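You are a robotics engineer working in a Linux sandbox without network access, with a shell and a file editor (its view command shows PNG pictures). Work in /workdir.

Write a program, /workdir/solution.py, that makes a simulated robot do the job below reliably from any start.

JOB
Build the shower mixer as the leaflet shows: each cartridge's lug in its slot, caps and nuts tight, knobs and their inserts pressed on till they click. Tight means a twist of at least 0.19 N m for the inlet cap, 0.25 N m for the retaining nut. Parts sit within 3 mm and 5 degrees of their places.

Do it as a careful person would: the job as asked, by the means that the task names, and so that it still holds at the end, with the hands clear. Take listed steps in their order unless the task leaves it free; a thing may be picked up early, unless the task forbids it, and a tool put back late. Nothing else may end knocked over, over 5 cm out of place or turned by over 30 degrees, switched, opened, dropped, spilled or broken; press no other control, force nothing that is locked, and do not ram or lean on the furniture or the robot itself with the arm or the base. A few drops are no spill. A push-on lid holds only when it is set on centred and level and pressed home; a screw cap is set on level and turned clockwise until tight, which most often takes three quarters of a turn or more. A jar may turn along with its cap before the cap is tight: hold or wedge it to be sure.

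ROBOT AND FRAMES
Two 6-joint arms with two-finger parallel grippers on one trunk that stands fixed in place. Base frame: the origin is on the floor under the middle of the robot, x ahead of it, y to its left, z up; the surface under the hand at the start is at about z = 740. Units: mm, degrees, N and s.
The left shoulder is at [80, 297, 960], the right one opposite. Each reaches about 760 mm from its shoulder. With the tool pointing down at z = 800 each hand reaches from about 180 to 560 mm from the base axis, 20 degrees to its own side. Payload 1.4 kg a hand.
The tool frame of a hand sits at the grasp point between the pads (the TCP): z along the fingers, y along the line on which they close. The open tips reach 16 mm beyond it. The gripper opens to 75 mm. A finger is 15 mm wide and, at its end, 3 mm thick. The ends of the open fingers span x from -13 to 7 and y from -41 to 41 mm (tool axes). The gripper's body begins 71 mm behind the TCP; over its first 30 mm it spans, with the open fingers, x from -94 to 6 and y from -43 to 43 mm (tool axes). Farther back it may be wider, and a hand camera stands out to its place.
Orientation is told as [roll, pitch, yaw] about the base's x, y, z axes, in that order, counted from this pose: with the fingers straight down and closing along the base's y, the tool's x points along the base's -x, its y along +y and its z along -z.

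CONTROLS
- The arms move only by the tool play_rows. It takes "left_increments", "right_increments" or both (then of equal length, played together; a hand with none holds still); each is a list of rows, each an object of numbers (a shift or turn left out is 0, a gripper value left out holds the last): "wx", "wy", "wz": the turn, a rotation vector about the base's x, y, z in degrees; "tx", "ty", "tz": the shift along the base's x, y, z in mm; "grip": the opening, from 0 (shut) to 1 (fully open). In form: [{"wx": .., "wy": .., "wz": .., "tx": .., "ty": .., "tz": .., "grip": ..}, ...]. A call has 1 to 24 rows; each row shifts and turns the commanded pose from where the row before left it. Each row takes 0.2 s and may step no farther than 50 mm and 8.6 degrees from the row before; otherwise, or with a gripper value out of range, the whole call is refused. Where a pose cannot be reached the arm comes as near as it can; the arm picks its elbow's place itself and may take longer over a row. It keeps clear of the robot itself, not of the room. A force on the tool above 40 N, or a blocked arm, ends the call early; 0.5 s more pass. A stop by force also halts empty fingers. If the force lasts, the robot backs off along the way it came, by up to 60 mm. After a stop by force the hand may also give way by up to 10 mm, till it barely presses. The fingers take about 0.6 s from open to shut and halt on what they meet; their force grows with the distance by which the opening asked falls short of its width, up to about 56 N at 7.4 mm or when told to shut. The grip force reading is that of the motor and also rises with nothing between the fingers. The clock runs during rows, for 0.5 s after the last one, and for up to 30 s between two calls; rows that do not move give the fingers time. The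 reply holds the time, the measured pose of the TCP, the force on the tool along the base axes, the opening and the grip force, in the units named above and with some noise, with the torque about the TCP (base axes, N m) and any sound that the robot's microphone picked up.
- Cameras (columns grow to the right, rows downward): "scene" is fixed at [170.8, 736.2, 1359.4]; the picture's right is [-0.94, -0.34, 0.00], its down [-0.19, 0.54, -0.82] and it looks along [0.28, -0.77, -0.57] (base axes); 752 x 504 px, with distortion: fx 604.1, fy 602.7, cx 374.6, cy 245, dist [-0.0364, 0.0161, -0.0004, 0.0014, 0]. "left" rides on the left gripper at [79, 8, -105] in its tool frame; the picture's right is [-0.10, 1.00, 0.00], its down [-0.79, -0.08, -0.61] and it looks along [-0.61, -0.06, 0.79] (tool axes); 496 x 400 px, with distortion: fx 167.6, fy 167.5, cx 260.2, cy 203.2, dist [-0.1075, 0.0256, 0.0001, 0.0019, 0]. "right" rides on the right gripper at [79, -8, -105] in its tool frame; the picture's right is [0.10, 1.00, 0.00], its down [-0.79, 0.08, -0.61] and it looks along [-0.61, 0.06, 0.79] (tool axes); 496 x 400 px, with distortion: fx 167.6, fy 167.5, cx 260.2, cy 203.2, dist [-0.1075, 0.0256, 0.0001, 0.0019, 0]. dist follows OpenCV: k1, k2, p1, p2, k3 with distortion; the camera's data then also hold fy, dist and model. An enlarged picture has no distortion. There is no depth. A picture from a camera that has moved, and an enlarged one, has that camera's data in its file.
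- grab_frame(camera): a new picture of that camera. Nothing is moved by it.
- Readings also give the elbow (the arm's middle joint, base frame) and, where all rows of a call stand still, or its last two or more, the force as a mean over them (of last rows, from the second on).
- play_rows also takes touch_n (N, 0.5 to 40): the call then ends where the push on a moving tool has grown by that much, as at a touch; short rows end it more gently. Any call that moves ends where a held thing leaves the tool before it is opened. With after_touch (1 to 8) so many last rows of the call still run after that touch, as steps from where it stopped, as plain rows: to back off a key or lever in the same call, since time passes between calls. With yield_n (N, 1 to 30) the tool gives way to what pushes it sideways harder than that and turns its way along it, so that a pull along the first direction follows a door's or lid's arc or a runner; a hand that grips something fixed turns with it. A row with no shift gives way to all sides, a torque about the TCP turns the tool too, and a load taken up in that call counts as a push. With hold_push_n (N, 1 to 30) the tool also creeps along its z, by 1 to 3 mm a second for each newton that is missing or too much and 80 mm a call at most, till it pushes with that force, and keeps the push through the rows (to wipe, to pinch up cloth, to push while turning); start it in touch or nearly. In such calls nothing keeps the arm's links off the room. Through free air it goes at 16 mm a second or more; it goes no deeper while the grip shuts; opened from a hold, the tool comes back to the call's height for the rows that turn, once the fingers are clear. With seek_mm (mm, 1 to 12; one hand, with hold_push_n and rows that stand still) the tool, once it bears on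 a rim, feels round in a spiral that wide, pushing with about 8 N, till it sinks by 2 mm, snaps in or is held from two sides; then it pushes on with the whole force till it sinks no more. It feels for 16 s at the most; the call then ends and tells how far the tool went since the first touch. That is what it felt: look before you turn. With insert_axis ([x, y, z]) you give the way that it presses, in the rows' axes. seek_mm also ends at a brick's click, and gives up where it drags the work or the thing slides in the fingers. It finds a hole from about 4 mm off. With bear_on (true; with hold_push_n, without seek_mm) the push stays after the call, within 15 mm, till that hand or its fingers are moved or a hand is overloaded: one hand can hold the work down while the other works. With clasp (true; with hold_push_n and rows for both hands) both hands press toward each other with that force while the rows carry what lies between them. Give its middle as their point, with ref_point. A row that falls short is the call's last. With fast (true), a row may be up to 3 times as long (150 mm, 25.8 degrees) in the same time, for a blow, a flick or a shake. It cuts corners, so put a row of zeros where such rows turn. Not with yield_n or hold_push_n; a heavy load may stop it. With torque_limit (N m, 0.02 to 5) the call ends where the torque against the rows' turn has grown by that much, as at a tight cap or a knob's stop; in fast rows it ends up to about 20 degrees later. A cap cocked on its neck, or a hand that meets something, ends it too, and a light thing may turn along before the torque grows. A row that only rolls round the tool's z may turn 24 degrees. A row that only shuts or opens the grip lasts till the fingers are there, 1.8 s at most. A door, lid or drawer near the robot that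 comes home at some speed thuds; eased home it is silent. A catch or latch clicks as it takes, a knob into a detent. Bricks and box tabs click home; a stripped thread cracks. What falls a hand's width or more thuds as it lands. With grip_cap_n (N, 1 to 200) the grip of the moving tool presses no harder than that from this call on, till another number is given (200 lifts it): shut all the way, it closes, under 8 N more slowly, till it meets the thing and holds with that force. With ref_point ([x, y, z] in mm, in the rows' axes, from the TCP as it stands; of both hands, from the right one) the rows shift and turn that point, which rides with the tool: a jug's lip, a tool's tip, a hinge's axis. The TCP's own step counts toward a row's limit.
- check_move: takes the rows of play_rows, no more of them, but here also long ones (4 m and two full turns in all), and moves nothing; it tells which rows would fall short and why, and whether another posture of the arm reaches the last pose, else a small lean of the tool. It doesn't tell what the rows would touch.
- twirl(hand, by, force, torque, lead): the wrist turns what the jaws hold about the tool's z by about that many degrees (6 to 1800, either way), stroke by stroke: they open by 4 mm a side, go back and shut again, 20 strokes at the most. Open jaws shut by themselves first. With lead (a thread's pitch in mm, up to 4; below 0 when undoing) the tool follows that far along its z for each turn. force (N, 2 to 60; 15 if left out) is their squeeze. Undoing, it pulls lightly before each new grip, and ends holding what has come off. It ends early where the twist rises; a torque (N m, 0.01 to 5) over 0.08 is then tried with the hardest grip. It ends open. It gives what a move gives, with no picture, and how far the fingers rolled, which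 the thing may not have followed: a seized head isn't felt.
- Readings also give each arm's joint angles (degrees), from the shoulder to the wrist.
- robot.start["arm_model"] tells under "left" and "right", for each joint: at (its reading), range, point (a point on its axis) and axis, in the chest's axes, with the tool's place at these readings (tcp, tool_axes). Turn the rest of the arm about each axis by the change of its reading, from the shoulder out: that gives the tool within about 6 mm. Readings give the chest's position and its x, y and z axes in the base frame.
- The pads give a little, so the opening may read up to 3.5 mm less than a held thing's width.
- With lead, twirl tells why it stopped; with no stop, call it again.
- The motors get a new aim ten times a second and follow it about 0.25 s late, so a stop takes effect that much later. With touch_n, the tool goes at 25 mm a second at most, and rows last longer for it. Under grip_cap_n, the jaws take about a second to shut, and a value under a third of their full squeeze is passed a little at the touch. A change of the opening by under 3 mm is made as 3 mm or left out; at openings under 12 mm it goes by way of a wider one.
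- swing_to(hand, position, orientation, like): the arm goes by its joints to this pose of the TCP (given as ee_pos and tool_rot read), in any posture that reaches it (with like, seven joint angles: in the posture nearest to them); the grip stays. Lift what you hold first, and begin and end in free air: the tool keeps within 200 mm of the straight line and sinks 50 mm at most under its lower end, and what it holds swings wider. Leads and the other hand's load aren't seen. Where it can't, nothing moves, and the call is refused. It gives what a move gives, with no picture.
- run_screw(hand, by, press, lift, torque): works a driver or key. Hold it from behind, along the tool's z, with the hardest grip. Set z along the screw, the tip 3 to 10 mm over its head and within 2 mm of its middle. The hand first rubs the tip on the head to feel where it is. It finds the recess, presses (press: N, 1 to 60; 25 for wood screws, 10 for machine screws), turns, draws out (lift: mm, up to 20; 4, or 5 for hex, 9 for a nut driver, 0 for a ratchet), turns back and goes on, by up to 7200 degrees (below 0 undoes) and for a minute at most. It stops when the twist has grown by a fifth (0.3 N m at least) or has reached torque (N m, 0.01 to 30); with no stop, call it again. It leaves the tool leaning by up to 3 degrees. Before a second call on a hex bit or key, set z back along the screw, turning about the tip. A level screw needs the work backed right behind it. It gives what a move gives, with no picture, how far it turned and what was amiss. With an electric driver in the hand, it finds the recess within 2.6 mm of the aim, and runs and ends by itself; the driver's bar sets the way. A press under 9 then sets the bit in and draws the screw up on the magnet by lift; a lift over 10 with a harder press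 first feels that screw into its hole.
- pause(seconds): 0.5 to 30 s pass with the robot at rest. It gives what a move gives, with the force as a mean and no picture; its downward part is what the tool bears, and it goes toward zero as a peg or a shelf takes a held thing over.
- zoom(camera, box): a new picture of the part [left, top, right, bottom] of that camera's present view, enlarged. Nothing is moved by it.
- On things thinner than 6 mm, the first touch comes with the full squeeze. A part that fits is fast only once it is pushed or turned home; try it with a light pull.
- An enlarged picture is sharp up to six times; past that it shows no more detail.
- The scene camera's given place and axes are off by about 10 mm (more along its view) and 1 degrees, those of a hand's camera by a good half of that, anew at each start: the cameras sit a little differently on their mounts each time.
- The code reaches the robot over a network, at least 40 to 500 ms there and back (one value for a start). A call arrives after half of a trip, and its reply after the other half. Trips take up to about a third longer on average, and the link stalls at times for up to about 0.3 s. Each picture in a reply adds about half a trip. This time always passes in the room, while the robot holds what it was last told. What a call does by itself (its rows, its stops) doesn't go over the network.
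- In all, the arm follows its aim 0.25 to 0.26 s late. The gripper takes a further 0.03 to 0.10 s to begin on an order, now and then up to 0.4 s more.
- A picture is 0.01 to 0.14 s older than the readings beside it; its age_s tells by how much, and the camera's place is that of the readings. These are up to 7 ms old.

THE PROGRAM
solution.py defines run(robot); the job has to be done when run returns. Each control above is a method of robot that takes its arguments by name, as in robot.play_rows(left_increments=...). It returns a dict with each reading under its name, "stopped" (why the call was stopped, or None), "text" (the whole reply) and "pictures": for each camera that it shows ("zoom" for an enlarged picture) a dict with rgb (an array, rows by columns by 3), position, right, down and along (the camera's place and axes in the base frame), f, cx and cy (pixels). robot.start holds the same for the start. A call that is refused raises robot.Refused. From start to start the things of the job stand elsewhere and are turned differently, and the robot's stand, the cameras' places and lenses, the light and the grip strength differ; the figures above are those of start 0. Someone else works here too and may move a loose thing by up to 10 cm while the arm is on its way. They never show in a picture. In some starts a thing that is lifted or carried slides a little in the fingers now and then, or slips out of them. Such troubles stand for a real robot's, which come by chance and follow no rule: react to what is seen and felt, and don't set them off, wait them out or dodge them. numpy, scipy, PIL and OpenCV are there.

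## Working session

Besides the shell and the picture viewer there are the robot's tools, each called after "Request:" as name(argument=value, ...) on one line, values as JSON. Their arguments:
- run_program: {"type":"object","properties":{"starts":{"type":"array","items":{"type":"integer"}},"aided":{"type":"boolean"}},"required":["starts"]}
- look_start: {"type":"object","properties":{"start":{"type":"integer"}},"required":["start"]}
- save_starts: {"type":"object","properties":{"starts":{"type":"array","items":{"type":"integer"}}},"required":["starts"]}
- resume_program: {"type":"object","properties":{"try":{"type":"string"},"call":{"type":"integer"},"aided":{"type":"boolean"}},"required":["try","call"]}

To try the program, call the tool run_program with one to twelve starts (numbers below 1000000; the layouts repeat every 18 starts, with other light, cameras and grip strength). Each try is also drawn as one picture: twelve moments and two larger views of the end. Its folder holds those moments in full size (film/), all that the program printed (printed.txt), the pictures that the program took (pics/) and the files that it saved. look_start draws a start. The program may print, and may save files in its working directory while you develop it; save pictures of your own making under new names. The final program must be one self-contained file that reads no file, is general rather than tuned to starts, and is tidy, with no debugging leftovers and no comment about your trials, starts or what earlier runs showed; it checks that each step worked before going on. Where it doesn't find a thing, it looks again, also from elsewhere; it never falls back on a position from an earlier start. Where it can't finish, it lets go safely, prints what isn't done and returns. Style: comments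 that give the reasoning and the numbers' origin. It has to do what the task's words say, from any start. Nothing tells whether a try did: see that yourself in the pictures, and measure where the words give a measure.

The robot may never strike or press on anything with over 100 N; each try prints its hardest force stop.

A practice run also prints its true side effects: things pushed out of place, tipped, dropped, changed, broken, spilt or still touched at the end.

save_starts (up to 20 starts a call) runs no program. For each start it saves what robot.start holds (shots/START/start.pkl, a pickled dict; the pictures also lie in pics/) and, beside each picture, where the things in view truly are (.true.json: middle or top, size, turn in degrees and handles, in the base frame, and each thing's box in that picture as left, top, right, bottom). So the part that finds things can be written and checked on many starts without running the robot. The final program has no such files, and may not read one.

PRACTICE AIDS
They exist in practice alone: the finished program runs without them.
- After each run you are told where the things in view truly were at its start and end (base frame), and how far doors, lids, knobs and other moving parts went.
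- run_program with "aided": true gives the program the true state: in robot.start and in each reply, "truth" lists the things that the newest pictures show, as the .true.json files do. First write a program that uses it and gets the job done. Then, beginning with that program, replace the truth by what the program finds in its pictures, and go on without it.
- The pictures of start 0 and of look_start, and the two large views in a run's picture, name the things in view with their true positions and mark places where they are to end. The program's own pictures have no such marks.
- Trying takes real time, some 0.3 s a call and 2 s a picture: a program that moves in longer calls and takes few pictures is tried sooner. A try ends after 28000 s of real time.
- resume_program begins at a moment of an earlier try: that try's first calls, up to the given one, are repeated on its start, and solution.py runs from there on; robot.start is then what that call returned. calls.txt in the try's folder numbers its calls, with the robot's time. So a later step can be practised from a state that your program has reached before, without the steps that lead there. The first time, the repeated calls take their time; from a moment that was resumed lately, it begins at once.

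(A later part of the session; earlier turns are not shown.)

View /workdir/tmp/m0.png

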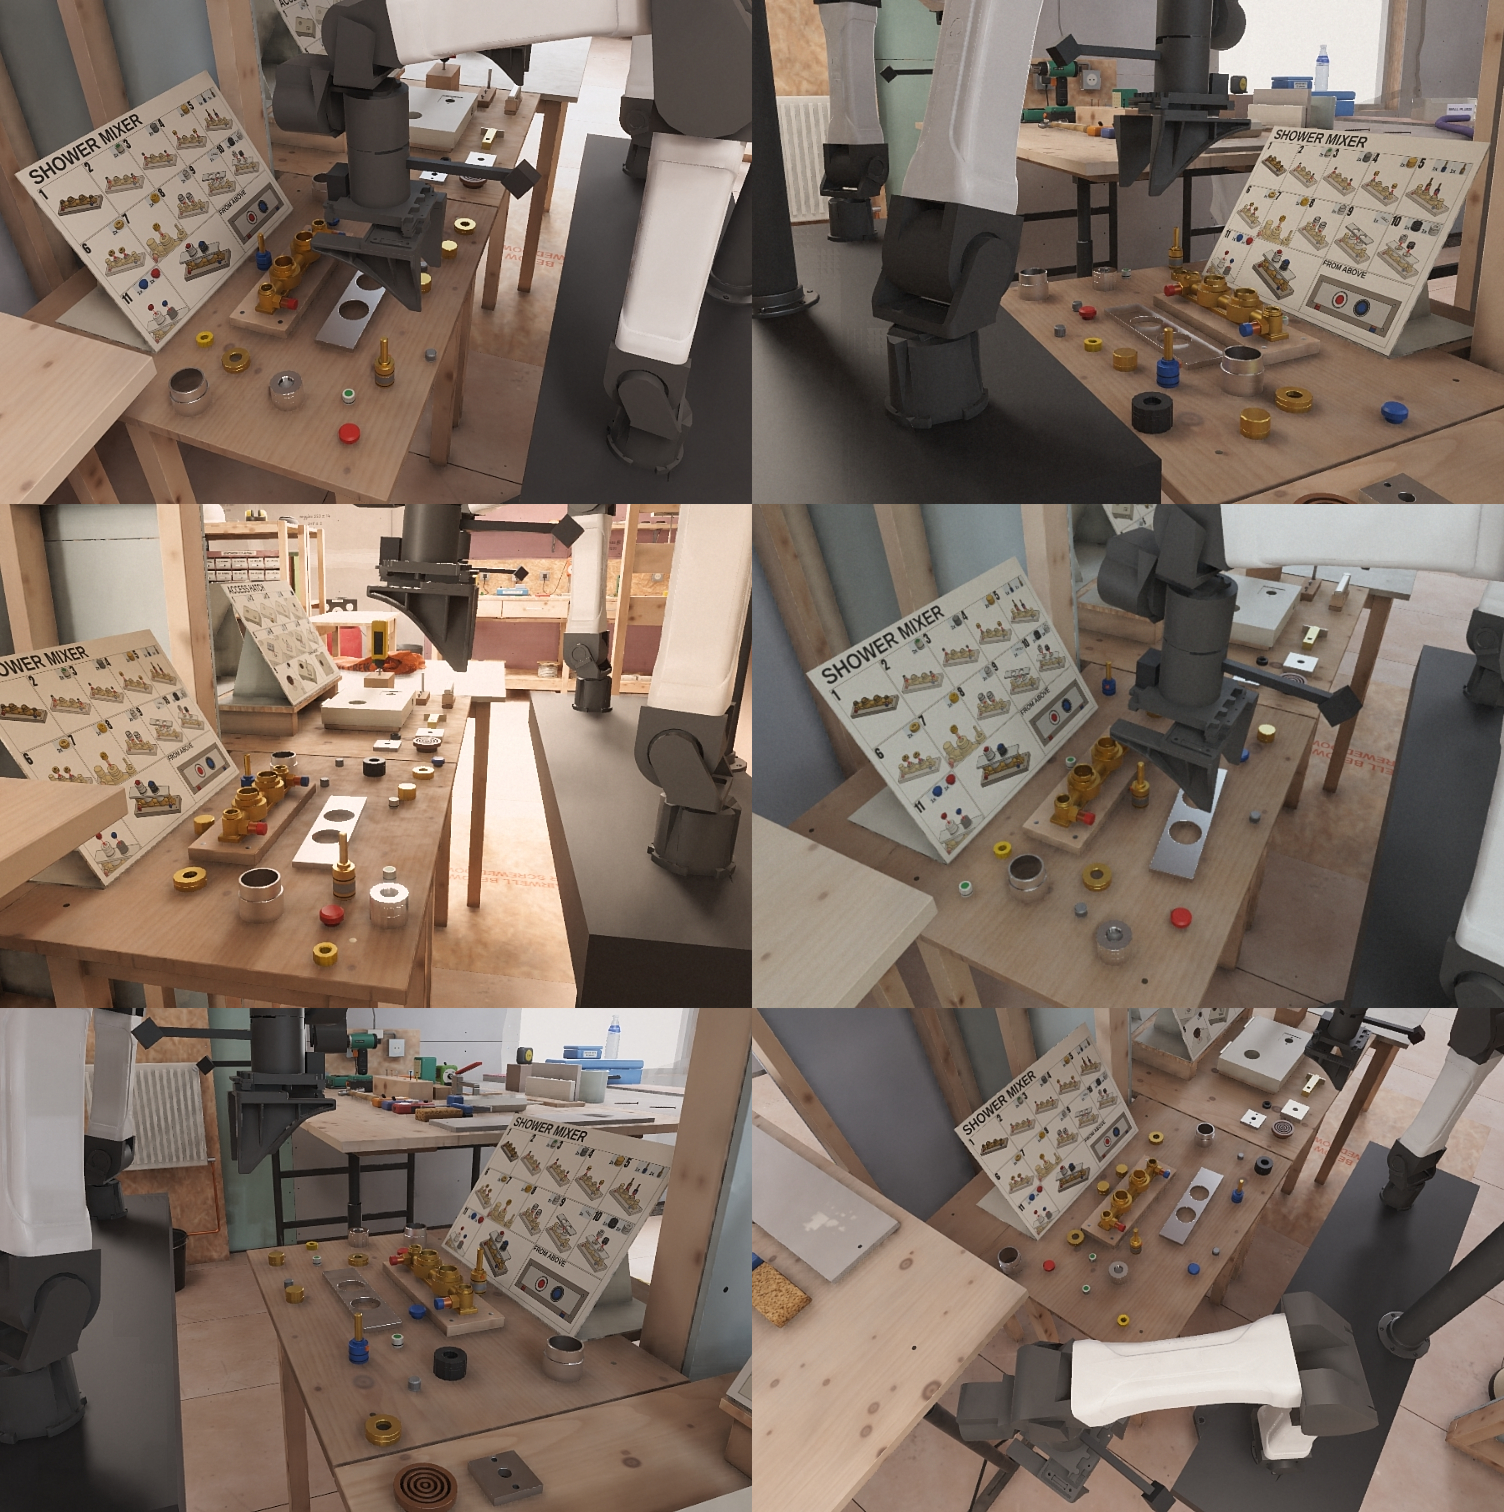

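```bash
cd /workdir; python3 -c "
import cv2, numpy as np, json, pickle, collections
for i in range(18):
    allt={}
    for c in ['scene','left','right']:
        t=json.load(open(f'shots/{i}/pics/000_{c}.true.json'))['things']
        for x in t: allt[(x['name'],tuple(x['centre']))]=x
    print(i,len(allt),'; '.join(f\"{''.join(w[:3] for w in k[0].split())} {int(k[1][0])},{int(k[1][1])}\"+(f\"@{int(v['yaw'])}\" if 'cart' in k[0] or 'plate' in k[0] or 'ring' in k[0] else '') for k,v in sorted(allt.items())))
names={}
for i in range(18):
    for x in json.load(open(f'shots/{i}/pics/000_scene.true.json'))['things']:
        names.setdefault(x['name'],set()).add((tuple(x['size']),tuple(x['foot_top_z'])))
for k,v in names.items(): print(k,sorted(v)[:3], len(v))
"
```

```text
0 16 cheval 393,251; cheval 501,-183; divcar 639,24@0; facpla 450,52@90; inlcap 353,-111; inlcap 370,-6; inlfil 314,142; inlfil 382,-52; knoins 370,306; retnut 344,-197; retnut 566,241; temkno 469,274; temstorin 632,219@90; thecar 360,203@-5; trisle 585,321; trisle 640,-227
1 16 cheval 505,279; cheval 587,-49; divcar 349,-132@76; facpla 417,5@-90; inlcap 326,-67; inlcap 368,-267; inlfil 295,68; inlfil 358,154; knoins 357,114; retnut 440,-240; retnut 592,228; temkno 446,242; temstorin 316,4@-165; thecar 617,290@101; trisle 322,253; trisle 418,-178
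2 16 cheval 350,176; cheval 383,-52; divcar 637,-74@73; facpla 453,51@-87; inlcap 369,-100; inlcap 637,87; inlfil 517,-127; inlfil 520,-239; knoins 394,279; retnut 355,-208; retnut 583,232; temkno 336,259; temstorin 384,340@-174; thecar 395,220@21; trisle 476,272; trisle 604,-161
3 16 cheval 625,294; cheval 632,13; divcar 677,-209@-166; facpla 412,40@-82; inlcap 368,-199; inlcap 488,-139; inlfil 327,3; inlfil 475,257; knoins 358,214; retnut 482,201; retnut 570,-189; temkno 414,285; temstorin 622,216@93; thecar 494,44@130; trisle 541,-267; trisle 556,251
4 16 cheval 416,242; cheval 448,-94; divcar 387,-113@34; facpla 444,71@-89; inlcap 345,102; inlcap 345,274; inlfil 345,154; inlfil 430,-199; knoins 586,226; retnut 364,-268; retnut 493,227; temkno 525,327; temstorin 428,334@-56; thecar 640,27@-5; trisle 622,-227; trisle 635,284
5 16 cheval 512,193; cheval 547,122; divcar 362,-207@-5; facpla 441,-131@-85; inlcap 638,-122; inlcap 643,-52; inlfil 331,-43; inlfil 416,-331; knoins 614,192; retnut 612,100; retnut 629,-267; temkno 475,126; temstorin 407,207@-89; thecar 482,48@-83; trisle 524,-334; trisle 687,232
6 16 cheval 261,92; cheval 419,-130; divcar 584,211@4; facpla 400,90@-90; inlcap 325,40; inlcap 445,-184; inlfil 287,-150; inlfil 539,319; knoins 346,308; retnut 320,-55; retnut 367,375; temkno 473,375; temstorin 310,118@-141; thecar 453,311@60; trisle 321,190; trisle 343,-182
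7 16 cheval 307,104; cheval 491,198; divcar 423,-130@-119; facpla 392,40@-92; inlcap 354,-124; inlcap 541,-189; inlfil 267,-23; inlfil 589,-147; knoins 454,249; retnut 406,-195; retnut 661,276; temkno 573,227; temstorin 470,142@33; thecar 388,207@-49; trisle 317,200; trisle 360,-318
8 16 cheval 282,54; cheval 443,126; divcar 580,-159@145; facpla 363,-6@-101; inlcap 275,-12; inlcap 378,-243; inlfil 334,-180; inlfil 524,216; knoins 395,144; retnut 394,-165; retnut 604,287; temkno 403,268; temstorin 322,192@51; thecar 585,14@175; trisle 256,238; trisle 465,-127
9 16 cheval 285,78; cheval 307,-230; divcar 592,-52@140; facpla 400,-10@-90; inlcap 321,-28; inlcap 336,165; inlfil 295,-85; inlfil 459,32; knoins 305,237; retnut 404,-201; retnut 453,204; temkno 465,276; temstorin 554,165@-124; thecar 364,227@118; trisle 447,-300; trisle 629,261
10 16 cheval 384,110; cheval 603,71; divcar 555,-313@147; facpla 452,-85@-93; inlcap 343,-169; inlcap 383,-413; inlfil 426,129; inlfil 458,-248; knoins 515,167; retnut 374,55; retnut 606,-450; temkno 371,175; temstorin 350,-77@-91; thecar 527,89@82; trisle 463,-390; trisle 596,133
11 16 cheval 352,-131; cheval 539,242; divcar 607,-182@57; facpla 400,28@-90; inlcap 422,-216; inlcap 504,-209; inlfil 325,230; inlfil 368,-227; knoins 352,286; retnut 320,110; retnut 484,223; temkno 399,207; temstorin 284,232@15; thecar 429,295@-151; trisle 500,316; trisle 511,-150
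12 16 cheval 379,-33; cheval 463,-14; divcar 670,-420@111; facpla 450,-160@-90; inlcap 310,-31; inlcap 371,-324; inlfil 457,-331; inlfil 518,-445; knoins 510,-76; retnut 501,136; retnut 512,-364; temkno 449,56; temstorin 701,124@-76; thecar 370,-132@-162; trisle 310,-439; trisle 582,68
13 16 cheval 332,-16; cheval 471,-86; divcar 351,-213@59; facpla 443,89@-95; inlcap 343,112; inlcap 360,-59; inlfil 394,-156; inlfil 567,209; knoins 548,296; retnut 359,242; retnut 637,-2; temkno 701,313; temstorin 428,259@95; thecar 451,326@75; trisle 595,-151; trisle 625,258
14 16 cheval 312,80; cheval 324,-40; divcar 419,-299@151; facpla 402,-58@-93; inlcap 296,-211; inlcap 323,-131; inlfil 319,18; inlfil 422,-354; knoins 316,170; retnut 395,173; retnut 564,-338; temkno 469,210; temstorin 658,214@74; thecar 297,222@-127; trisle 496,127; trisle 530,-255
15 16 cheval 296,-86; cheval 489,306; divcar 548,-114@-116; facpla 411,33@97; inlcap 306,-8; inlcap 418,210; inlfil 335,277; inlfil 374,357; knoins 464,382; retnut 304,-146; retnut 558,275; temkno 594,356; temstorin 596,140@92; thecar 432,267@172; trisle 327,221; trisle 498,-196
16 16 cheval 393,182; cheval 395,289; divcar 584,3@-146; facpla 384,7@87; inlcap 307,-33; inlcap 369,228; inlfil 333,-318; inlfil 344,166; knoins 556,243; retnut 294,58; retnut 315,-151; temkno 456,243; temstorin 437,183@91; thecar 296,220@-81; trisle 388,-156; trisle 576,182
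17 16 cheval 417,227; cheval 474,164; divcar 598,-46@169; facpla 403,-11@-83; inlcap 313,-25; inlcap 324,-244; inlfil 314,127; inlfil 408,-297; knoins 329,84; retnut 626,-283; retnut 642,251; temkno 305,176; temstorin 417,161@-69; thecar 366,223@69; trisle 461,-255; trisle 515,231
check valve [((16.0, 16.0, 15.0), (740.0, 755.0))] 1
inlet filter [((16.0, 16.0, 14.0), (740.0, 754.0))] 1
thermostatic cartridge [((26.0, 29.0, 80.0), (740.0, 820.0))] 1
trim sleeve [((47.0, 47.0, 42.0), (740.0, 782.0))] 1
diverter cartridge [((26.0, 29.0, 68.0), (740.0, 808.0))] 1
temperature stop ring [((23.0, 23.0, 11.0), (740.0, 751.0))] 1
face plate [((232.0, 60.0, 9.0), (740.0, 749.0))] 1
inlet cap [((30.0, 30.0, 20.0), (740.0, 760.0))] 1
retaining nut [((38.0, 38.0, 13.0), (740.0, 753.0))] 1
temperature knob [((42.0, 42.0, 32.0), (740.0, 772.0))] 1
knob insert [((26.0, 26.0, 16.0), (740.0, 756.0))] 1
```

Request:
look_start(start=7)

```text
time_s: 0.0
left_ee_pos: [327.8, 220.5, 982.1]
left_tool_rot: [0.4, -0.2, -0.2]
left_wrist_force: [-0.3, 0.9, -0.4]
left_torque: [-0.02, 0.03, -0.02]
left_width: 75.0
left_gripper_force: 0.2
left_joint angles: [14.5, 10.8, 0.0, 92.3, 76.9, 90.4, 14.3]
left_elbow: [127.0, 283.0, 1218.9]
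right_ee_pos: [285.9, -430.5, 979.2]
right_tool_rot: [-0.6, -0.1, -0.1]
right_wrist_force: [-0.7, -0.4, -0.9]
right_torque: [0.0, -0.01, -0.04]
right_width: 75.0
right_gripper_force: 0.0
right_joint angles: [-25.6, 5.6, 0.0, 98.8, 75.2, 90.5, -25.4]
right_elbow: [101.2, -319.9, 1222.8]
chest position: [-0.1, -0.1, 960.0]
chest axes: [[1.0, 0.0, 0.0], [0.0, 1.0, 0.0], [0.0, 0.0, 1.0]]
pictures: runs/003_start7/pics/000_scene.png, runs/003_start7/pics/000_right.png, runs/003_start7/pics/000_left.png
```

View /workdir/runs/003_start7/pics/000_scene.png

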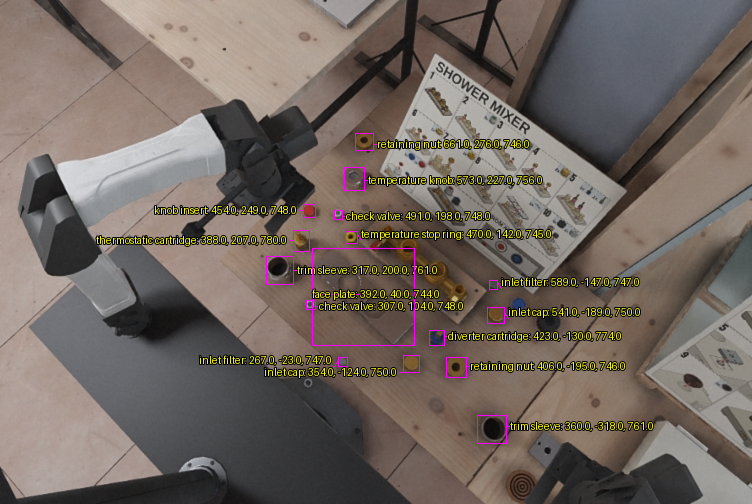

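```bash
cd /workdir; python3 -c "
import cv2, numpy as np
ims=[cv2.resize(cv2.imread(f'shots/{i}/pics/000_scene.png'),(501,336),interpolation=cv2.INTER_AREA) for i in range(6,18)]
m=np.vstack([np.hstack(ims[j:j+3]) for j in range(0,12,3)])
cv2.imwrite('tmp/m1.png',m)"
```

```text
(no output)
```

View /workdir/tmp/m1.png

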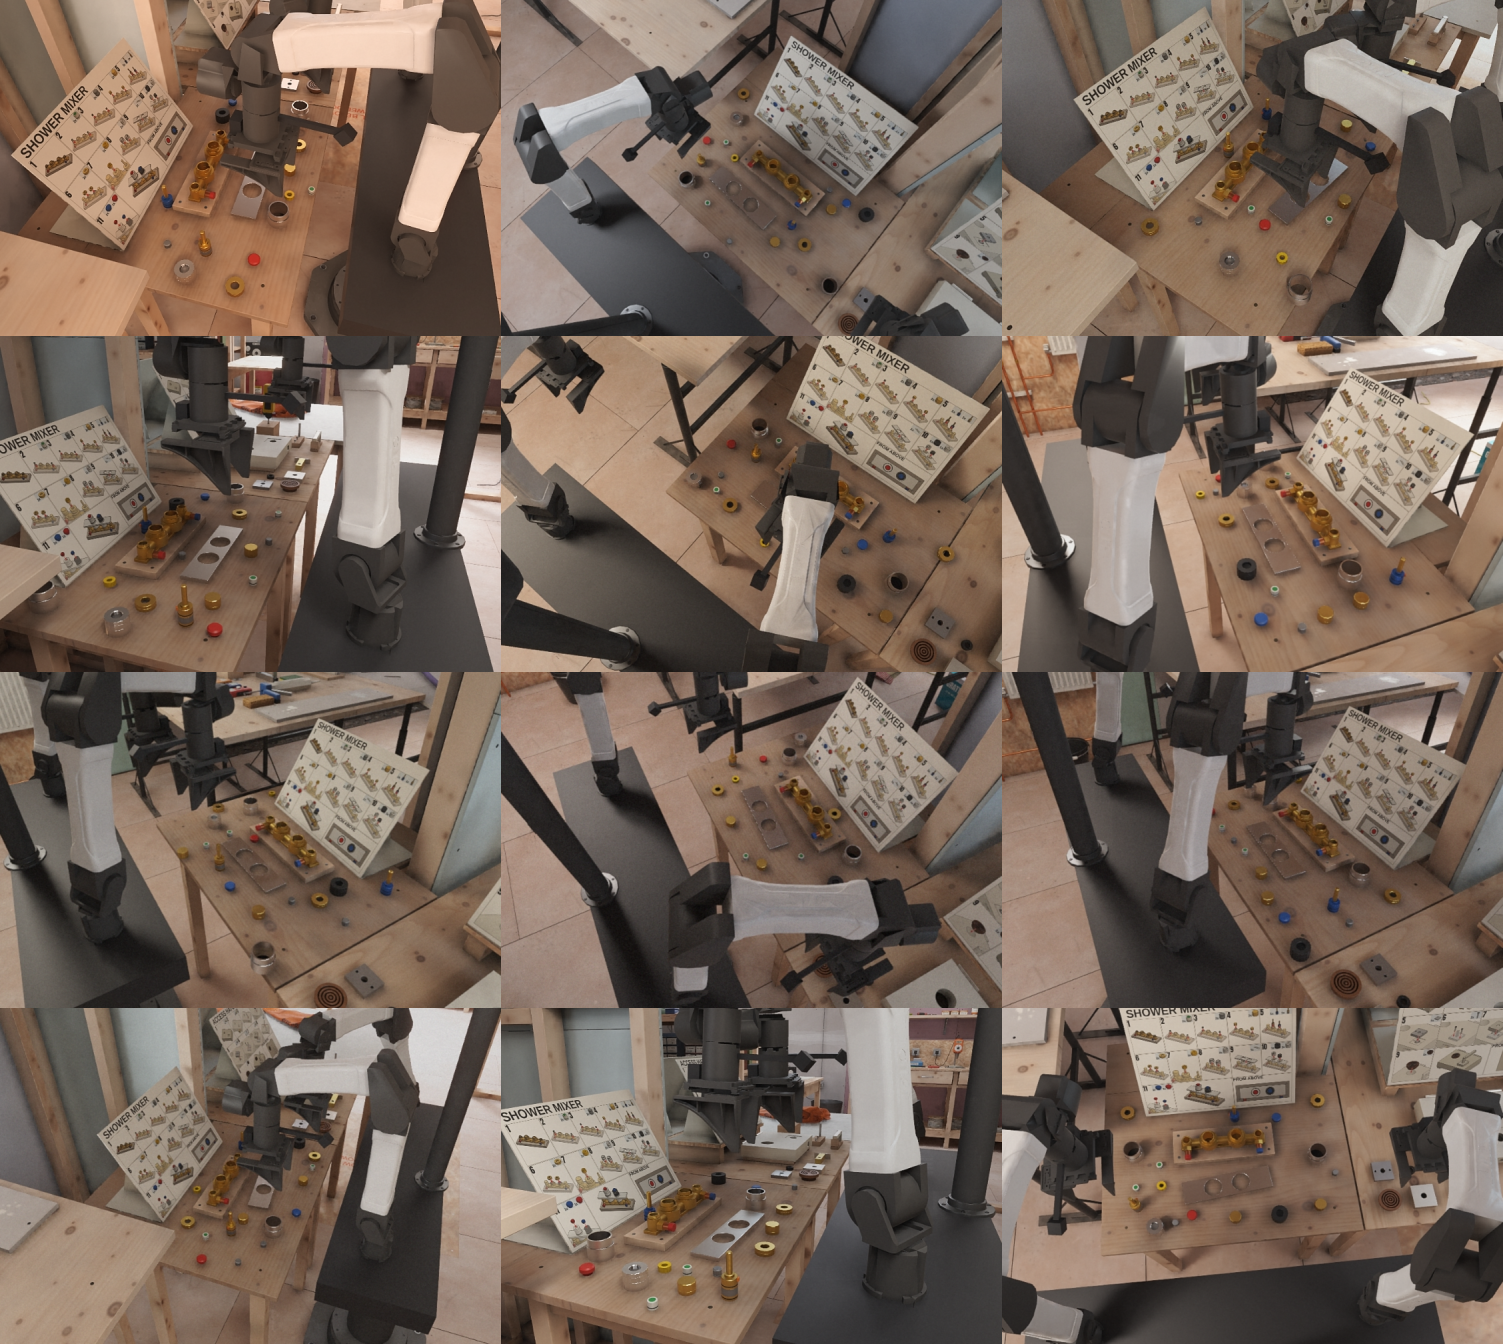

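```bash
cd /workdir; python3 -c "import torch" ; python3 -c "import sklearn"; python3 -c "import matplotlib"; python3 -c "import numba"; pip list 2>/dev/null; which gcc g++ cc
cat > solution.py <<'EOF'
import numpy as np
def show(tag, r):
    print(tag, r['time_s'], r['left_ee_pos'], r['left_tool_rot'], 'F', r['left_wrist_force'], r['left_torque'], r['left_joint angles'], r['stopped'], list(r.get('pictures',{}).keys()))
def run(robot):
    show('start', robot.start)
    r = robot.play_rows(left_increments=[{}]); show('zero', r); print(r['text'])
    r = robot.play_rows(left_increments=[{}]); show('zero', r)
    r = robot.play_rows(left_increments=[{'tx':25,'tz':-10}]*4); show('+100,-40', r)
    r = robot.play_rows(left_increments=[{}]); show('zero', r)
    for i in range(6):
        r = robot.play_rows(left_increments=[{'tx':1}]); show('x+1', r)
    for i in range(10):
        r = robot.play_rows(left_increments=[{'tx':-1}]); show('x-1', r)
    for i in range(6):
        r = robot.play_rows(left_increments=[{'ty':1}]); show('y+1', r)
    for i in range(10):
        r = robot.play_rows(left_increments=[{'ty':-1}]); show('y-1', r)
    for i in range(8):
        r = robot.play_rows(left_increments=[{'tz':1}]); show('z+1', r)
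    for i in range(12):
        r = robot.play_rows(left_increments=[{'tz':-1}]); show('z-1', r)
    r = robot.pause(seconds=1); show('pause', r); print(r['text'])
    r = robot.check_move(left_increments=[{'tx':200}]); print(r)
    r = robot.grab_frame(camera='left'); print(r['text'], r.keys())
EOF
```

```text
Traceback (most recent call last):
  File "<string>", line 1, in <module>
    import torch
ModuleNotFoundError: No module named 'torch'
Traceback (most recent call last):
  File "<string>", line 1, in <module>
    import sklearn
ModuleNotFoundError: No module named 'sklearn'
Traceback (most recent call last):
  File "<string>", line 1, in <module>
    import matplotlib
ModuleNotFoundError: No module named 'matplotlib'
Traceback (most recent call last):
  File "<string>", line 1, in <module>
    import numba
ModuleNotFoundError: No module named 'numba'
which: no gcc in (/usr/local/sbin:/usr/local/bin:/usr/sbin:/usr/bin:/sbin:/bin)
which: no g++ in (/usr/local/sbin:/usr/local/bin:/usr/sbin:/usr/bin:/sbin:/bin)
which: no cc in (/usr/local/sbin:/usr/local/bin:/usr/sbin:/usr/bin:/sbin:/bin)
```

Request:
run_program(starts=[0], aided=true)

```text
start 0: the program ran to its end; ended at 46 s after 59 calls; force stops 0; side effects: none; picture: runs/004_start0/film.png
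truly, at the start (base frame, mm): check valve middle [393.0, 251.0, 748.0], turned -77.0 degrees; inlet filter middle [314.0, 142.0, 747.0], turned 10.0 degrees; check valve middle [501.0, -183.0, 748.0], turned 107.0 degrees; inlet filter middle [382.0, -52.0, 747.0], turned -11.0 degrees; thermostatic cartridge middle [360.0, 203.0, 780.0], turned -5.0 degrees; trim sleeve middle [585.0, 321.0, 761.0], turned -146.0 degrees; diverter cartridge middle [639.0, 24.0, 774.0], turned 0.0 degrees; trim sleeve middle [640.0, -227.0, 761.0], turned -32.0 degrees; temperature stop ring middle [632.0, 219.0, 745.0], turned 90.0 degrees; face plate middle [450.0, 52.0, 744.0], turned 90.0 degrees; inlet cap middle [353.0, -111.0, 750.0], turned -145.0 degrees; inlet cap middle [370.0, -6.0, 750.0], turned -165.0 degrees; retaining nut middle [566.0, 241.0, 746.0], turned -91.0 degrees; temperature knob middle [469.0, 274.0, 756.0], turned 125.0 degrees; knob insert middle [370.0, 306.0, 748.0], turned 172.0 degrees; retaining nut middle [344.0, -197.0, 746.0], turned 71.0 degrees
truly, at the end (base frame, mm): check valve middle [393.0, 251.0, 748.0], turned -77.0 degrees; inlet filter middle [314.0, 142.0, 747.0], turned 10.0 degrees; check valve middle [501.0, -183.0, 748.0], turned 107.0 degrees; inlet filter middle [382.0, -52.0, 747.0], turned -11.0 degrees; thermostatic cartridge middle [360.0, 203.0, 780.0], turned -5.0 degrees; trim sleeve middle [585.0, 321.0, 761.0], turned -146.0 degrees; diverter cartridge middle [639.0, 24.0, 774.0], turned 0.0 degrees; trim sleeve middle [640.0, -227.0, 761.0], turned -32.0 degrees; temperature stop ring middle [632.0, 219.0, 745.0], turned 90.0 degrees; face plate middle [450.0, 52.0, 744.0], turned 90.0 degrees; inlet cap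 middle [353.0, -111.0, 750.0], turned -145.0 degrees; inlet cap middle [370.0, -6.0, 750.0], turned -165.0 degrees; retaining nut middle [566.0, 241.0, 746.0], turned -91.0 degrees; temperature knob middle [469.0, 274.0, 756.0], turned 125.0 degrees; knob insert middle [370.0, 306.0, 748.0], turned 172.0 degrees; retaining nut middle [344.0, -197.0, 746.0], turned 71.0 degrees
ture reaches the last pose from here; it does with the tool turned by [0.0, -30.0, 0.0] degrees about the base axes)', 'truth': [{'name': 'check valve', 'centre': [393.0, 251.0, 748.0], 'size': [16.0, 16.0, 15.0], 'yaw': -77.0, 'tilt': 0, 'foot_top_z': [740.0, 755.0]}, {'name': 'inlet filter', 'centre': [314.0, 142.0, 747.0], 'size': [16.0, 16.0, 14.0], 'yaw': 10.0, 'tilt': 0, 'foot_top_z': [740.0, 754.0]}, {'name': 'check valve', 'centre': [501.0, -183.0, 748.0], 'size': [16.0, 16.0, 15.0], 'yaw': 107.0, 'tilt': 0, 'foot_top_z': [740.0, 755.0]}, {'name': 'inlet filter', 'centre': [382.0, -52.0, 747.0], 'size': [16.0, 16.0, 14.0], 'yaw': -11.0, 'tilt': 0, 'foot_top_z': [740.0, 754.0]}, {'name': 'thermostatic cartridge', 'centre': [360.0, 203.0, 780.0], 'size': [26.0, 29.0, 80.0], 'yaw': -5.0, 'tilt': 0, 'foot_top_z': [740.0, 820.0]}, {'name': 'trim sleeve', 'centre': [585.0, 321.0, 761.0], 'size': [47.0, 47.0, 42.0], 'yaw': -146.0, 'tilt': 0, 'foot_top_z': [740.0, 782.0]}, {'name': 'diverter cartridge', 'centre': [639.0, 24.0, 774.0], 'size': [26.0, 29.0, 68.0], 'yaw': 0.0, 'tilt': 0, 'foot_top_z': [740.0, 808.0]}, {'name': 'trim sleeve', 'centre': [640.0, -227.0, 761.0], 'size': [47.0, 47.0, 42.0], 'yaw': -32.0, 'tilt': 0, 'foot_top_z': [740.0, 782.0]}, {'name': 'temperature stop ring', 'centre': [632.0, 219.0, 745.0], 'size': [23.0, 23.0, 11.0], 'yaw': 90.0, 'tilt': 0, 'foot_top_z': [740.0, 751.0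]}, {'name': 'face plate', 'centre': [450.0, 52.0, 744.0], 'size': [232.0, 60.0, 9.0], 'yaw': 90.0, 'tilt': 0, 'foot_top_z': [740.0, 749.0]}, {'name': 'inlet cap', 'centre': [353.0, -111.0, 750.0], 'size': [30.0, 30.0, 20.0], 'yaw': -145.0, 'tilt': 0, 'foot_top_z': [740.0, 760.0]}, {'name': 'inlet cap', 'centre': [370.0, -6.0, 750.0], 'size': [30.0, 30.0, 20.0], 'yaw': -165.0, 'tilt': 0, 'foot_top_z': [740.0, 760.0]}, {'name': 'retaining nut', 'centre': [566.0, 241.0, 746.0], 'size': [38.0, 38.0, 13.0], 'yaw': -91.0, 'tilt': 0, 'foot_top_z': [740.0, 753.0]}, {'name': 'temperature knob', 'centre': [469.0, 274.0, 756.0], 'size': [42.0, 42.0, 32.0], 'yaw': 125.0, 'tilt': 0, 'foot_top_z': [740.0, 772.0]}, {'name': 'knob insert', 'centre': [370.0, 306.0, 748.0], 'size': [26.0, 26.0, 16.0], 'yaw': 172.0, 'tilt': 0, 'foot_top_z': [740.0, 756.0]}, {'name': 'retaining nut', 'centre': [344.0, -197.0, 746.0], 'size': [38.0, 38.0, 13.0], 'yaw': 71.0, 'tilt': 0, 'foot_top_z': [740.0, 753.0]}], 'pictures': {}}
taken dict_keys(['stopped', 'text', 'taken', 'truth', 'pictures'])
```

```bash
cd /workdir; cut -c1-190 runs/004_start0/printed.txt | grep -v "^right_\|^chest" | sed 's/None \[\]//' | cut -c1-150
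```

```text
start 0.0 [294.0, 263.1, 981.5] [-0.3, -0.4, -0.1] F [0.3, 0.7, -1.0] [0.01, -0.01, -0.01] [7.4, 1.3, 0.0, 102.8, 75.4, 89.7, 7.3] None ['scene', 'rig
zero 0.8 [294.1, 263.2, 981.5] [-0.4, -0.4, -0.1] F [-0.2, 0.2, 0.4] [0.0, 0.0, -0.01] [7.4, 1.3, 0.0, 102.8, 75.4, 89.7, 7.3] 
time_s: 0.8
left_ee_pos: [294.1, 263.2, 981.5]
left_tool_rot: [-0.4, -0.4, -0.1]
left_wrist_force: [-0.2, 0.2, 0.4]
left_mean force: [-0.43, -0.01, 0.2]
left_torque: [0.0, 0.0, -0.01]
left_width: 74.9
left_gripper_force: 0.0
left_joint angles: [7.4, 1.3, 0.0, 102.8, 75.4, 89.7, 7.3]
left_elbow: [86.0, 296.7, 1223.9]
left joints allow a turn about the tool's z of: [130.0, -110.0]
zero 1.6 [294.1, 263.2, 981.5] [-0.4, -0.4, -0.1] F [-0.1, -0.1, -0.1] [-0.03, 0.0, 0.01] [7.4, 1.3, 0.0, 102.8, 75.4, 89.7, 7.3] 
+100,-40 2.9 [389.7, 261.4, 943.8] [-0.3, -0.6, 0.0] F [-1.9, -0.1, -1.2] [-0.02, 0.01, -0.03] [5.8, 22.7, 0.0, 85.5, 71.3, 89.7, 5.8] 
zero 3.7 [391.3, 261.4, 943.1] [-0.3, -0.6, 0.0] F [-1.2, 0.3, -0.6] [-0.01, 0.0, -0.01] [5.7, 22.9, 0.0, 85.2, 71.2, 89.7, 5.7] 
x+1 4.5 [392.7, 261.3, 943.3] [-0.3, -0.7, 0.0] F [-1.1, -0.6, -0.7] [-0.03, -0.03, 0.04] [5.7, 23.1, 0.0, 84.9, 71.2, 89.7, 5.8] 
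x+1 5.3 [394.3, 261.3, 943.2] [-0.3, -0.8, 0.0] F [-1.9, -0.6, -0.4] [0.0, 0.01, 0.04] [5.7, 23.5, 0.0, 84.4, 71.3, 89.7, 5.8] 
x+1 6.1 [395.7, 261.8, 943.5] [-0.3, -0.9, 0.0] F [-1.5, -0.6, 0.2] [0.01, -0.03, 0.05] [5.6, 23.7, 0.0, 83.9, 71.4, 89.7, 5.6] 
x+1 6.8 [397.4, 262.1, 943.0] [-0.3, -0.8, 0.0] F [-1.9, 0.2, -0.8] [0.02, 0.03, 0.02] [5.6, 24.1, 0.0, 83.5, 71.5, 89.7, 5.6] 
x+1 7.6 [398.2, 261.9, 943.1] [-0.3, -0.8, 0.0] F [-0.7, -0.6, -0.7] [-0.02, -0.02, 0.03] [5.6, 24.4, 0.0, 83.2, 71.6, 89.7, 5.6] 
x+1 8.4 [398.7, 262.0, 943.2] [-0.3, -0.9, 0.0] F [-1.2, -0.2, -0.4] [-0.01, 0.0, 0.01] [5.6, 24.5, 0.0, 83.0, 71.7, 89.7, 5.5] 
x-1 9.2 [399.0, 262.0, 943.2] [-0.3, -0.9, 0.0] F [-1.4, -0.6, -0.4] [0.02, -0.01, 0.0] [5.6, 24.5, 0.0, 83.0, 71.6, 89.7, 5.5] 
x-1 10.0 [399.0, 261.9, 943.2] [-0.3, -0.9, 0.0] F [-0.8, -0.4, 0.1] [-0.01, 0.02, 0.0] [5.6, 24.5, 0.0, 82.9, 71.6, 89.7, 5.5] 
x-1 10.8 [398.7, 262.0, 943.1] [-0.3, -0.9, 0.0] F [-0.2, -0.2, 0.4] [-0.01, 0.0, -0.02] [5.6, 24.4, 0.0, 83.0, 71.6, 89.7, 5.5] 
x-1 11.5 [398.4, 262.0, 942.7] [-0.3, -0.7, 0.0] F [1.0, -0.6, -0.2] [0.0, 0.03, -0.02] [5.6, 24.5, 0.0, 83.1, 71.7, 89.7, 5.5] 
x-1 12.3 [396.2, 262.3, 941.0] [-0.3, -0.3, 0.0] F [1.1, -0.1, 0.2] [-0.01, 0.0, 0.02] [5.6, 24.4, 0.0, 83.6, 71.6, 89.7, 5.5] 
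x-1 13.1 [396.1, 262.2, 940.9] [-0.3, -0.3, -0.1] F [1.1, -0.7, -0.1] [0.02, -0.02, 0.01] [5.6, 24.4, 0.0, 83.6, 71.7, 89.7, 5.5] 
x-1 13.9 [393.4, 262.3, 938.9] [-0.2, 0.3, -0.1] F [1.9, 0.6, -0.1] [0.02, -0.01, 0.0] [5.6, 24.4, 0.0, 84.3, 71.6, 89.7, 5.5] 
x-1 14.7 [392.2, 262.3, 939.2] [-0.2, 0.3, -0.1] F [0.6, -0.5, -0.1] [0.03, 0.03, 0.01] [5.6, 24.1, 0.0, 84.6, 71.6, 89.7, 5.5] 
x-1 15.5 [391.0, 262.6, 939.2] [-0.2, 0.3, -0.1] F [0.8, 0.6, 0.2] [-0.02, 0.0, -0.02] [5.6, 23.8, 0.0, 85.0, 71.5, 89.7, 5.5] 
x-1 16.3 [390.9, 262.6, 939.2] [-0.2, 0.3, -0.1] F [2.0, 0.2, -0.2] [0.01, 0.03, 0.02] [5.6, 23.8, 0.0, 85.0, 71.5, 89.7, 5.5] 
y+1 17.0 [390.1, 263.0, 938.9] [-0.2, 0.3, 0.0] F [1.6, -0.3, 0.4] [0.04, 0.0, -0.01] [5.5, 23.7, 0.0, 85.3, 71.3, 89.7, 5.5] 
y+1 17.8 [389.4, 263.7, 939.2] [-0.2, 0.3, 0.0] F [1.0, -0.1, 0.1] [-0.03, 0.01, 0.02] [5.5, 23.5, 0.0, 85.5, 71.3, 89.7, 5.4] 
y+1 18.6 [389.4, 264.6, 938.8] [-0.2, 0.4, -0.1] F [2.3, -0.2, -0.1] [-0.04, 0.03, -0.01] [5.3, 23.5, 0.0, 85.6, 71.3, 89.7, 5.2] 
y+1 19.4 [389.6, 265.9, 938.8] [-0.2, 0.3, 0.0] F [-0.2, -0.1, -0.2] [0.02, 0.0, 0.03] [5.1, 23.5, 0.0, 85.6, 71.2, 89.8, 5.1] 
y+1 20.2 [389.6, 267.4, 938.8] [-0.2, 0.3, 0.0] F [0.6, 0.2, 0.3] [-0.02, 0.01, 0.01] [4.9, 23.5, 0.0, 85.6, 71.3, 89.8, 4.9] 
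y+1 21.0 [389.7, 268.8, 938.6] [-0.2, 0.3, 0.0] F [-0.4, -0.1, 0.1] [0.0, 0.01, -0.01] [4.7, 23.5, 0.0, 85.6, 71.2, 89.8, 4.7] 
y-1 21.8 [389.9, 267.9, 939.0] [-0.2, 0.3, 0.0] F [0.7, -0.2, -0.2] [-0.01, 0.02, 0.01] [4.8, 23.4, 0.0, 85.6, 71.2, 89.8, 4.7] 
y-1 22.5 [389.7, 267.6, 938.9] [-0.2, 0.3, -0.1] F [-0.4, -0.3, -0.2] [0.0, 0.0, 0.0] [4.8, 23.5, 0.0, 85.6, 71.3, 89.8, 4.7] 
y-1 23.3 [389.4, 266.9, 939.0] [-0.2, 0.3, -0.2] F [-0.2, 0.4, -0.9] [-0.01, 0.0, 0.0] [5.0, 23.5, 0.0, 85.6, 71.3, 89.7, 4.8] 
y-1 24.1 [389.4, 266.8, 939.1] [-0.2, 0.3, -0.2] F [0.7, 0.1, -0.5] [0.01, -0.01, -0.04] [5.0, 23.5, 0.0, 85.6, 71.2, 89.7, 4.8] 
y-1 24.9 [389.4, 266.6, 939.1] [-0.2, 0.3, -0.2] F [0.8, -0.3, 0.7] [0.01, 0.0, 0.02] [5.0, 23.5, 0.0, 85.6, 71.2, 89.7, 4.8] 
y-1 25.7 [389.4, 265.0, 938.9] [-0.2, 0.3, -0.3] F [0.4, 0.0, 0.1] [-0.01, 0.04, -0.04] [5.3, 23.4, 0.0, 85.6, 71.2, 89.7, 5.0] 
y-1 26.4 [389.3, 263.8, 938.9] [-0.2, 0.3, -0.3] F [-0.2, 0.1, -0.6] [0.0, 0.03, -0.01] [5.4, 23.5, 0.0, 85.6, 71.2, 89.7, 5.1] 
y-1 27.2 [389.2, 262.7, 939.0] [-0.2, 0.3, -0.3] F [0.0, 0.4, -0.3] [0.03, -0.01, -0.01] [5.6, 23.4, 0.0, 85.6, 71.2, 89.7, 5.3] 
y-1 28.0 [389.0, 261.6, 938.8] [-0.2, 0.3, -0.3] F [-0.2, 1.1, -0.1] [0.04, 0.02, -0.02] [5.8, 23.4, 0.0, 85.6, 71.2, 89.7, 5.5] 
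y-1 28.8 [388.9, 260.6, 939.0] [-0.2, 0.3, -0.3] F [0.3, 0.6, -0.2] [0.0, 0.01, -0.02] [6.0, 23.4, 0.0, 85.6, 71.2, 89.7, 5.7] 
z+1 29.6 [388.9, 260.6, 939.1] [-0.2, 0.3, -0.3] F [0.2, -0.2, 0.8] [0.03, 0.0, 0.0] [6.0, 23.4, 0.0, 85.6, 71.2, 89.7, 5.7] 
z+1 30.4 [388.5, 260.4, 939.3] [-0.2, 0.4, -0.3] F [0.4, -0.2, -1.4] [0.0, 0.0, -0.01] [6.0, 23.4, 0.0, 85.6, 71.3, 89.7, 5.7] 
z+1 31.1 [388.8, 260.2, 940.1] [-0.2, 0.3, -0.3] F [0.5, 0.0, 0.3] [-0.02, -0.02, -0.05] [6.0, 23.4, 0.0, 85.4, 71.5, 89.7, 5.7] 
z+1 31.9 [388.9, 260.1, 940.1] [-0.2, 0.3, -0.3] F [0.1, -0.1, -0.7] [0.01, 0.03, -0.03] [6.0, 23.4, 0.0, 85.4, 71.5, 89.7, 5.7] 
z+1 32.7 [388.6, 260.2, 940.9] [-0.2, 0.3, -0.3] F [-0.1, 0.1, -0.5] [0.04, -0.02, -0.02] [6.0, 23.4, 0.0, 85.3, 71.7, 89.7, 5.8] 
z+1 33.5 [388.0, 260.1, 941.1] [-0.2, 0.5, -0.3] F [-0.5, -0.3, -1.1] [0.0, -0.03, -0.01] [6.0, 23.4, 0.0, 85.2, 71.9, 89.7, 5.7] 
z+1 34.3 [388.4, 260.2, 942.7] [-0.2, 0.4, -0.3] F [-0.4, 0.1, -1.7] [0.0, -0.01, 0.0] [6.0, 23.4, 0.0, 84.8, 72.2, 89.7, 5.7] 
z+1 35.0 [388.4, 260.5, 943.7] [-0.2, 0.4, -0.3] F [0.6, -0.2, -0.2] [0.0, -0.01, -0.01] [6.0, 23.4, 0.0, 84.6, 72.4, 89.7, 5.7] 
z-1 35.8 [388.6, 260.5, 943.7] [-0.2, 0.3, -0.2] F [-0.1, 0.3, -0.1] [0.0, -0.02, 0.02] [6.0, 23.4, 0.0, 84.6, 72.3, 89.7, 5.7] 
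z-1 36.6 [388.8, 260.4, 943.8] [-0.2, 0.3, -0.3] F [0.7, -0.3, 0.7] [-0.02, -0.03, -0.01] [6.0, 23.3, 0.0, 84.6, 72.3, 89.7, 5.7] 
z-1 37.4 [388.9, 260.3, 943.7] [-0.2, 0.2, -0.3] F [1.7, 0.1, -0.1] [0.01, 0.01, -0.03] [6.0, 23.4, 0.0, 84.6, 72.3, 89.7, 5.7] 
z-1 38.2 [389.6, 260.1, 943.7] [-0.3, 0.2, -0.3] F [1.1, 1.0, 0.1] [0.01, 0.02, 0.01] [6.0, 23.4, 0.0, 84.6, 72.1, 89.7, 5.7] 
z-1 39.0 [389.9, 260.1, 943.5] [-0.3, 0.1, -0.3] F [0.2, 0.0, 0.7] [-0.01, -0.03, 0.0] [6.0, 23.4, 0.0, 84.7, 72.0, 89.7, 5.7] 
z-1 39.8 [390.0, 260.5, 943.3] [-0.3, 0.0, -0.2] F [0.5, 0.0, -0.2] [-0.02, -0.02, 0.0] [5.9, 23.4, 0.0, 84.7, 71.9, 89.7, 5.7] 
z-1 40.6 [390.2, 260.6, 942.0] [-0.3, 0.0, -0.2] F [1.0, -0.1, 0.2] [-0.01, 0.05, -0.03] [5.9, 23.4, 0.0, 84.9, 71.7, 89.7, 5.7] 
z-1 41.3 [390.2, 260.0, 941.3] [-0.3, -0.1, -0.3] F [1.5, -0.4, 1.2] [0.0, 0.01, -0.04] [6.0, 23.3, 0.0, 85.1, 71.4, 89.7, 5.7] 
z-1 42.1 [390.2, 260.0, 940.3] [-0.3, -0.1, -0.3] F [0.3, -0.6, 0.7] [-0.04, 0.02, 0.0] [6.0, 23.4, 0.0, 85.4, 71.2, 89.7, 5.7] 
z-1 42.9 [390.2, 260.0, 940.4] [-0.3, -0.1, -0.3] F [1.4, -0.3, -0.4] [0.01, -0.02, 0.01] [6.0, 23.4, 0.0, 85.4, 71.2, 89.7, 5.7] 
z-1 43.7 [390.6, 259.8, 939.5] [-0.3, -0.2, -0.3] F [0.3, 0.0, 0.9] [0.02, 0.02, 0.0] [6.0, 23.4, 0.0, 85.5, 70.9, 89.7, 5.7] 
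z-1 44.5 [390.2, 259.9, 937.4] [-0.3, -0.1, -0.3] F [0.4, 0.4, 0.2] [0.01, -0.02, 0.0] [6.0, 23.4, 0.0, 86.0, 70.5, 89.7, 5.8] 
pause 46.0 [390.1, 259.9, 937.4] [-0.3, -0.1, -0.3] F [0.8, 0.0, 0.9] [0.0, 0.05, 0.01] [6.1, 23.4, 0.0, 86.0, 70.5, 89.7, 5.8] 
time_s: 46.0
left_ee_pos: [390.1, 259.9, 937.4]
left_tool_rot: [-0.3, -0.1, -0.3]
left_wrist_force: [0.8, 0.0, 0.9]
left_mean force: [0.85, -0.02, 0.26]
left_torque: [0.0, 0.05, 0.01]
left_width: 74.9
left_gripper_force: 0.0
left_joint angles: [6.1, 23.4, 0.0, 86.0, 70.5, 89.7, 5.8]
left_elbow: [183.9, 287.0, 1201.9]
{'stopped': None, 'text': 'left hand would fall short: row 1 (row 1: joint 4 at its end (1 is at the shoulder); short by 102.0 mm and 0.0 degrees; no 
taken dict_keys(['stopped', 'text', 'taken', 'truth', 'pictures'])
```

```bash
mkdir -p /workdir/dev; cd /workdir; cat > dev/kin.py <<'EOF'
import numpy as np
from scipy.spatial.transform import Rotation as Rot
R0 = np.diag([-1., 1., -1.])
def rv(v): return Rot.from_rotvec(np.radians(v)).as_matrix()
def rlog(R): return np.degrees(Rot.from_matrix(R).as_rotvec())
def from_rpy(rpy): return Rot.from_euler('xyz', rpy, degrees=True).as_matrix() @ R0
def to_rpy(R): return Rot.from_matrix(R @ R0).as_euler('xyz', degrees=True)
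def tool_R(yaw, lean, roll=0.): return from_rpy([roll, -lean, yaw])
BASE = {'left': np.array([60., 300., 960.]), 'right': np.array([60., -300., 960.])}
L1, L2, L3, L4, OFF, SH = 264., 252.3, 73.9, 167.0, 43.0, 20.
def ik(hand, p, R):
    """azimuth, upper-arm tilt from vertical, elbow bend, wrist pitch reading, J5 dev, J6; None if out of reach"""
    z, x = R[:, 2], R[:, 0]
    W = p - L4 * z - OFF * x - BASE[hand]
    az = np.arctan2(W[1], W[0]); e = np.array([np.cos(az), np.sin(az), 0]); n = np.array([-e[1], e[0], 0])
    j5 = np.arcsin(z @ n)
    th = np.arctan2(z @ e, -z[2])
    r = W @ e - L3 * np.sin(th) - SH; h = W[2] + L3 * np.cos(th)
    d = np.hypot(r, h)
    c = (d * d - L1 * L1 - L2 * L2) / (2 * L1 * L2)
    if c > 1: return None
    bend = np.arccos(c)
    a = np.arctan2(r, h) - np.arctan2(L2 * np.sin(bend), L1 + L2 * np.cos(bend))
    j4 = np.degrees(np.pi - th - a - bend) - 13.76
    f = np.array([np.cos(th) * e[0], np.cos(th) * e[1], np.sin(th)])
    j6 = np.arctan2(np.cross(f, -x) @ -z, f @ -x)
    return np.array([np.degrees(az), np.degrees(a), np.degrees(bend) + 13.76, j4, np.degrees(j5), np.degrees(j6)])
EOF
cat > tmp/t1.py <<'EOF'
import sys; sys.path.insert(0,'dev')
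from kin import *
import pickle
for s in (0,1,12):
  d=pickle.load(open(f'shots/{s}/start.pkl','rb'))
  for h in ('left','right'):
    print(np.round(ik(h,np.array(d[h+'_ee_pos']),from_rpy(d[h+'_tool_rot'])),1), d[h+'_joint angles'])
def ok(q,minbend=25): return q is not None and q[2]>13.76+minbend and abs(q[3])<86 and abs(q[5])<116
for z in (750,800,850):
  print('z',z)
  for lean in (-20,-10,0,10,20,30,40,50):
    row=[]
    for yaw in (0,30,60,90,110):
        best=0
        for r in range(300,760,2):
            if ok(ik('left',np.array([60+r,300,z]),tool_R(yaw,lean))): best=r
        row.append(best)
    print(lean,row)
EOF
python3 tmp/t1.py
```

```text
[ -7.5   1.2 102.9  75.5  -0.2   7.4] [7.4, 1.3, 0.0, 102.8, 75.4, 89.7, 7.3]
[-20.5   6.   98.4  75.7  -0.5  20.3] [-20.4, 6.3, 0.0, 98.3, 75.6, 90.5, -20.2]
[ 37.6   4.3  99.9  75.5   0.6 -37.3] [-37.5, 4.5, 0.0, 99.8, 75.4, 90.6, -37.2]
[ 31.2  15.1  86.7  77.8  -0.3 -31. ] [31.0, 15.3, 0.0, 86.5, 77.8, 90.2, 30.8]
[-43.   14.3  87.9  78.3   0.4  42.8] [42.9, 14.4, 0.0, 87.9, 78.2, 90.4, 42.6]
[ 29.   11.3  91.6  76.8   0.4 -28.7] [28.9, 11.5, 0.0, 91.4, 76.8, 89.6, 28.6]
z 750
-20 [400, 412, 450, 508, 554]
-10 [438, 448, 476, 516, 546]
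0 [480, 484, 500, 520, 536]
10 [522, 522, 522, 522, 522]
20 [564, 558, 542, 520, 506]
30 [606, 594, 562, 516, 0]
40 [644, 628, 580, 508, 0]
50 [680, 660, 596, 496, 0]
z 800
-20 [390, 406, 448, 506, 550]
-10 [434, 444, 470, 512, 540]
0 [474, 478, 494, 514, 530]
10 [516, 516, 516, 516, 516]
20 [558, 552, 536, 514, 500]
30 [602, 590, 556, 510, 0]
40 [642, 626, 576, 504, 0]
50 [680, 658, 592, 494, 0]
z 850
-20 [364, 382, 434, 498, 542]
-10 [422, 434, 462, 502, 532]
0 [462, 468, 482, 504, 518]
10 [504, 504, 504, 504, 504]
20 [548, 542, 526, 504, 488]
30 [592, 580, 546, 500, 0]
40 [634, 618, 566, 494, 0]
50 [674, 652, 586, 478, 0]
```

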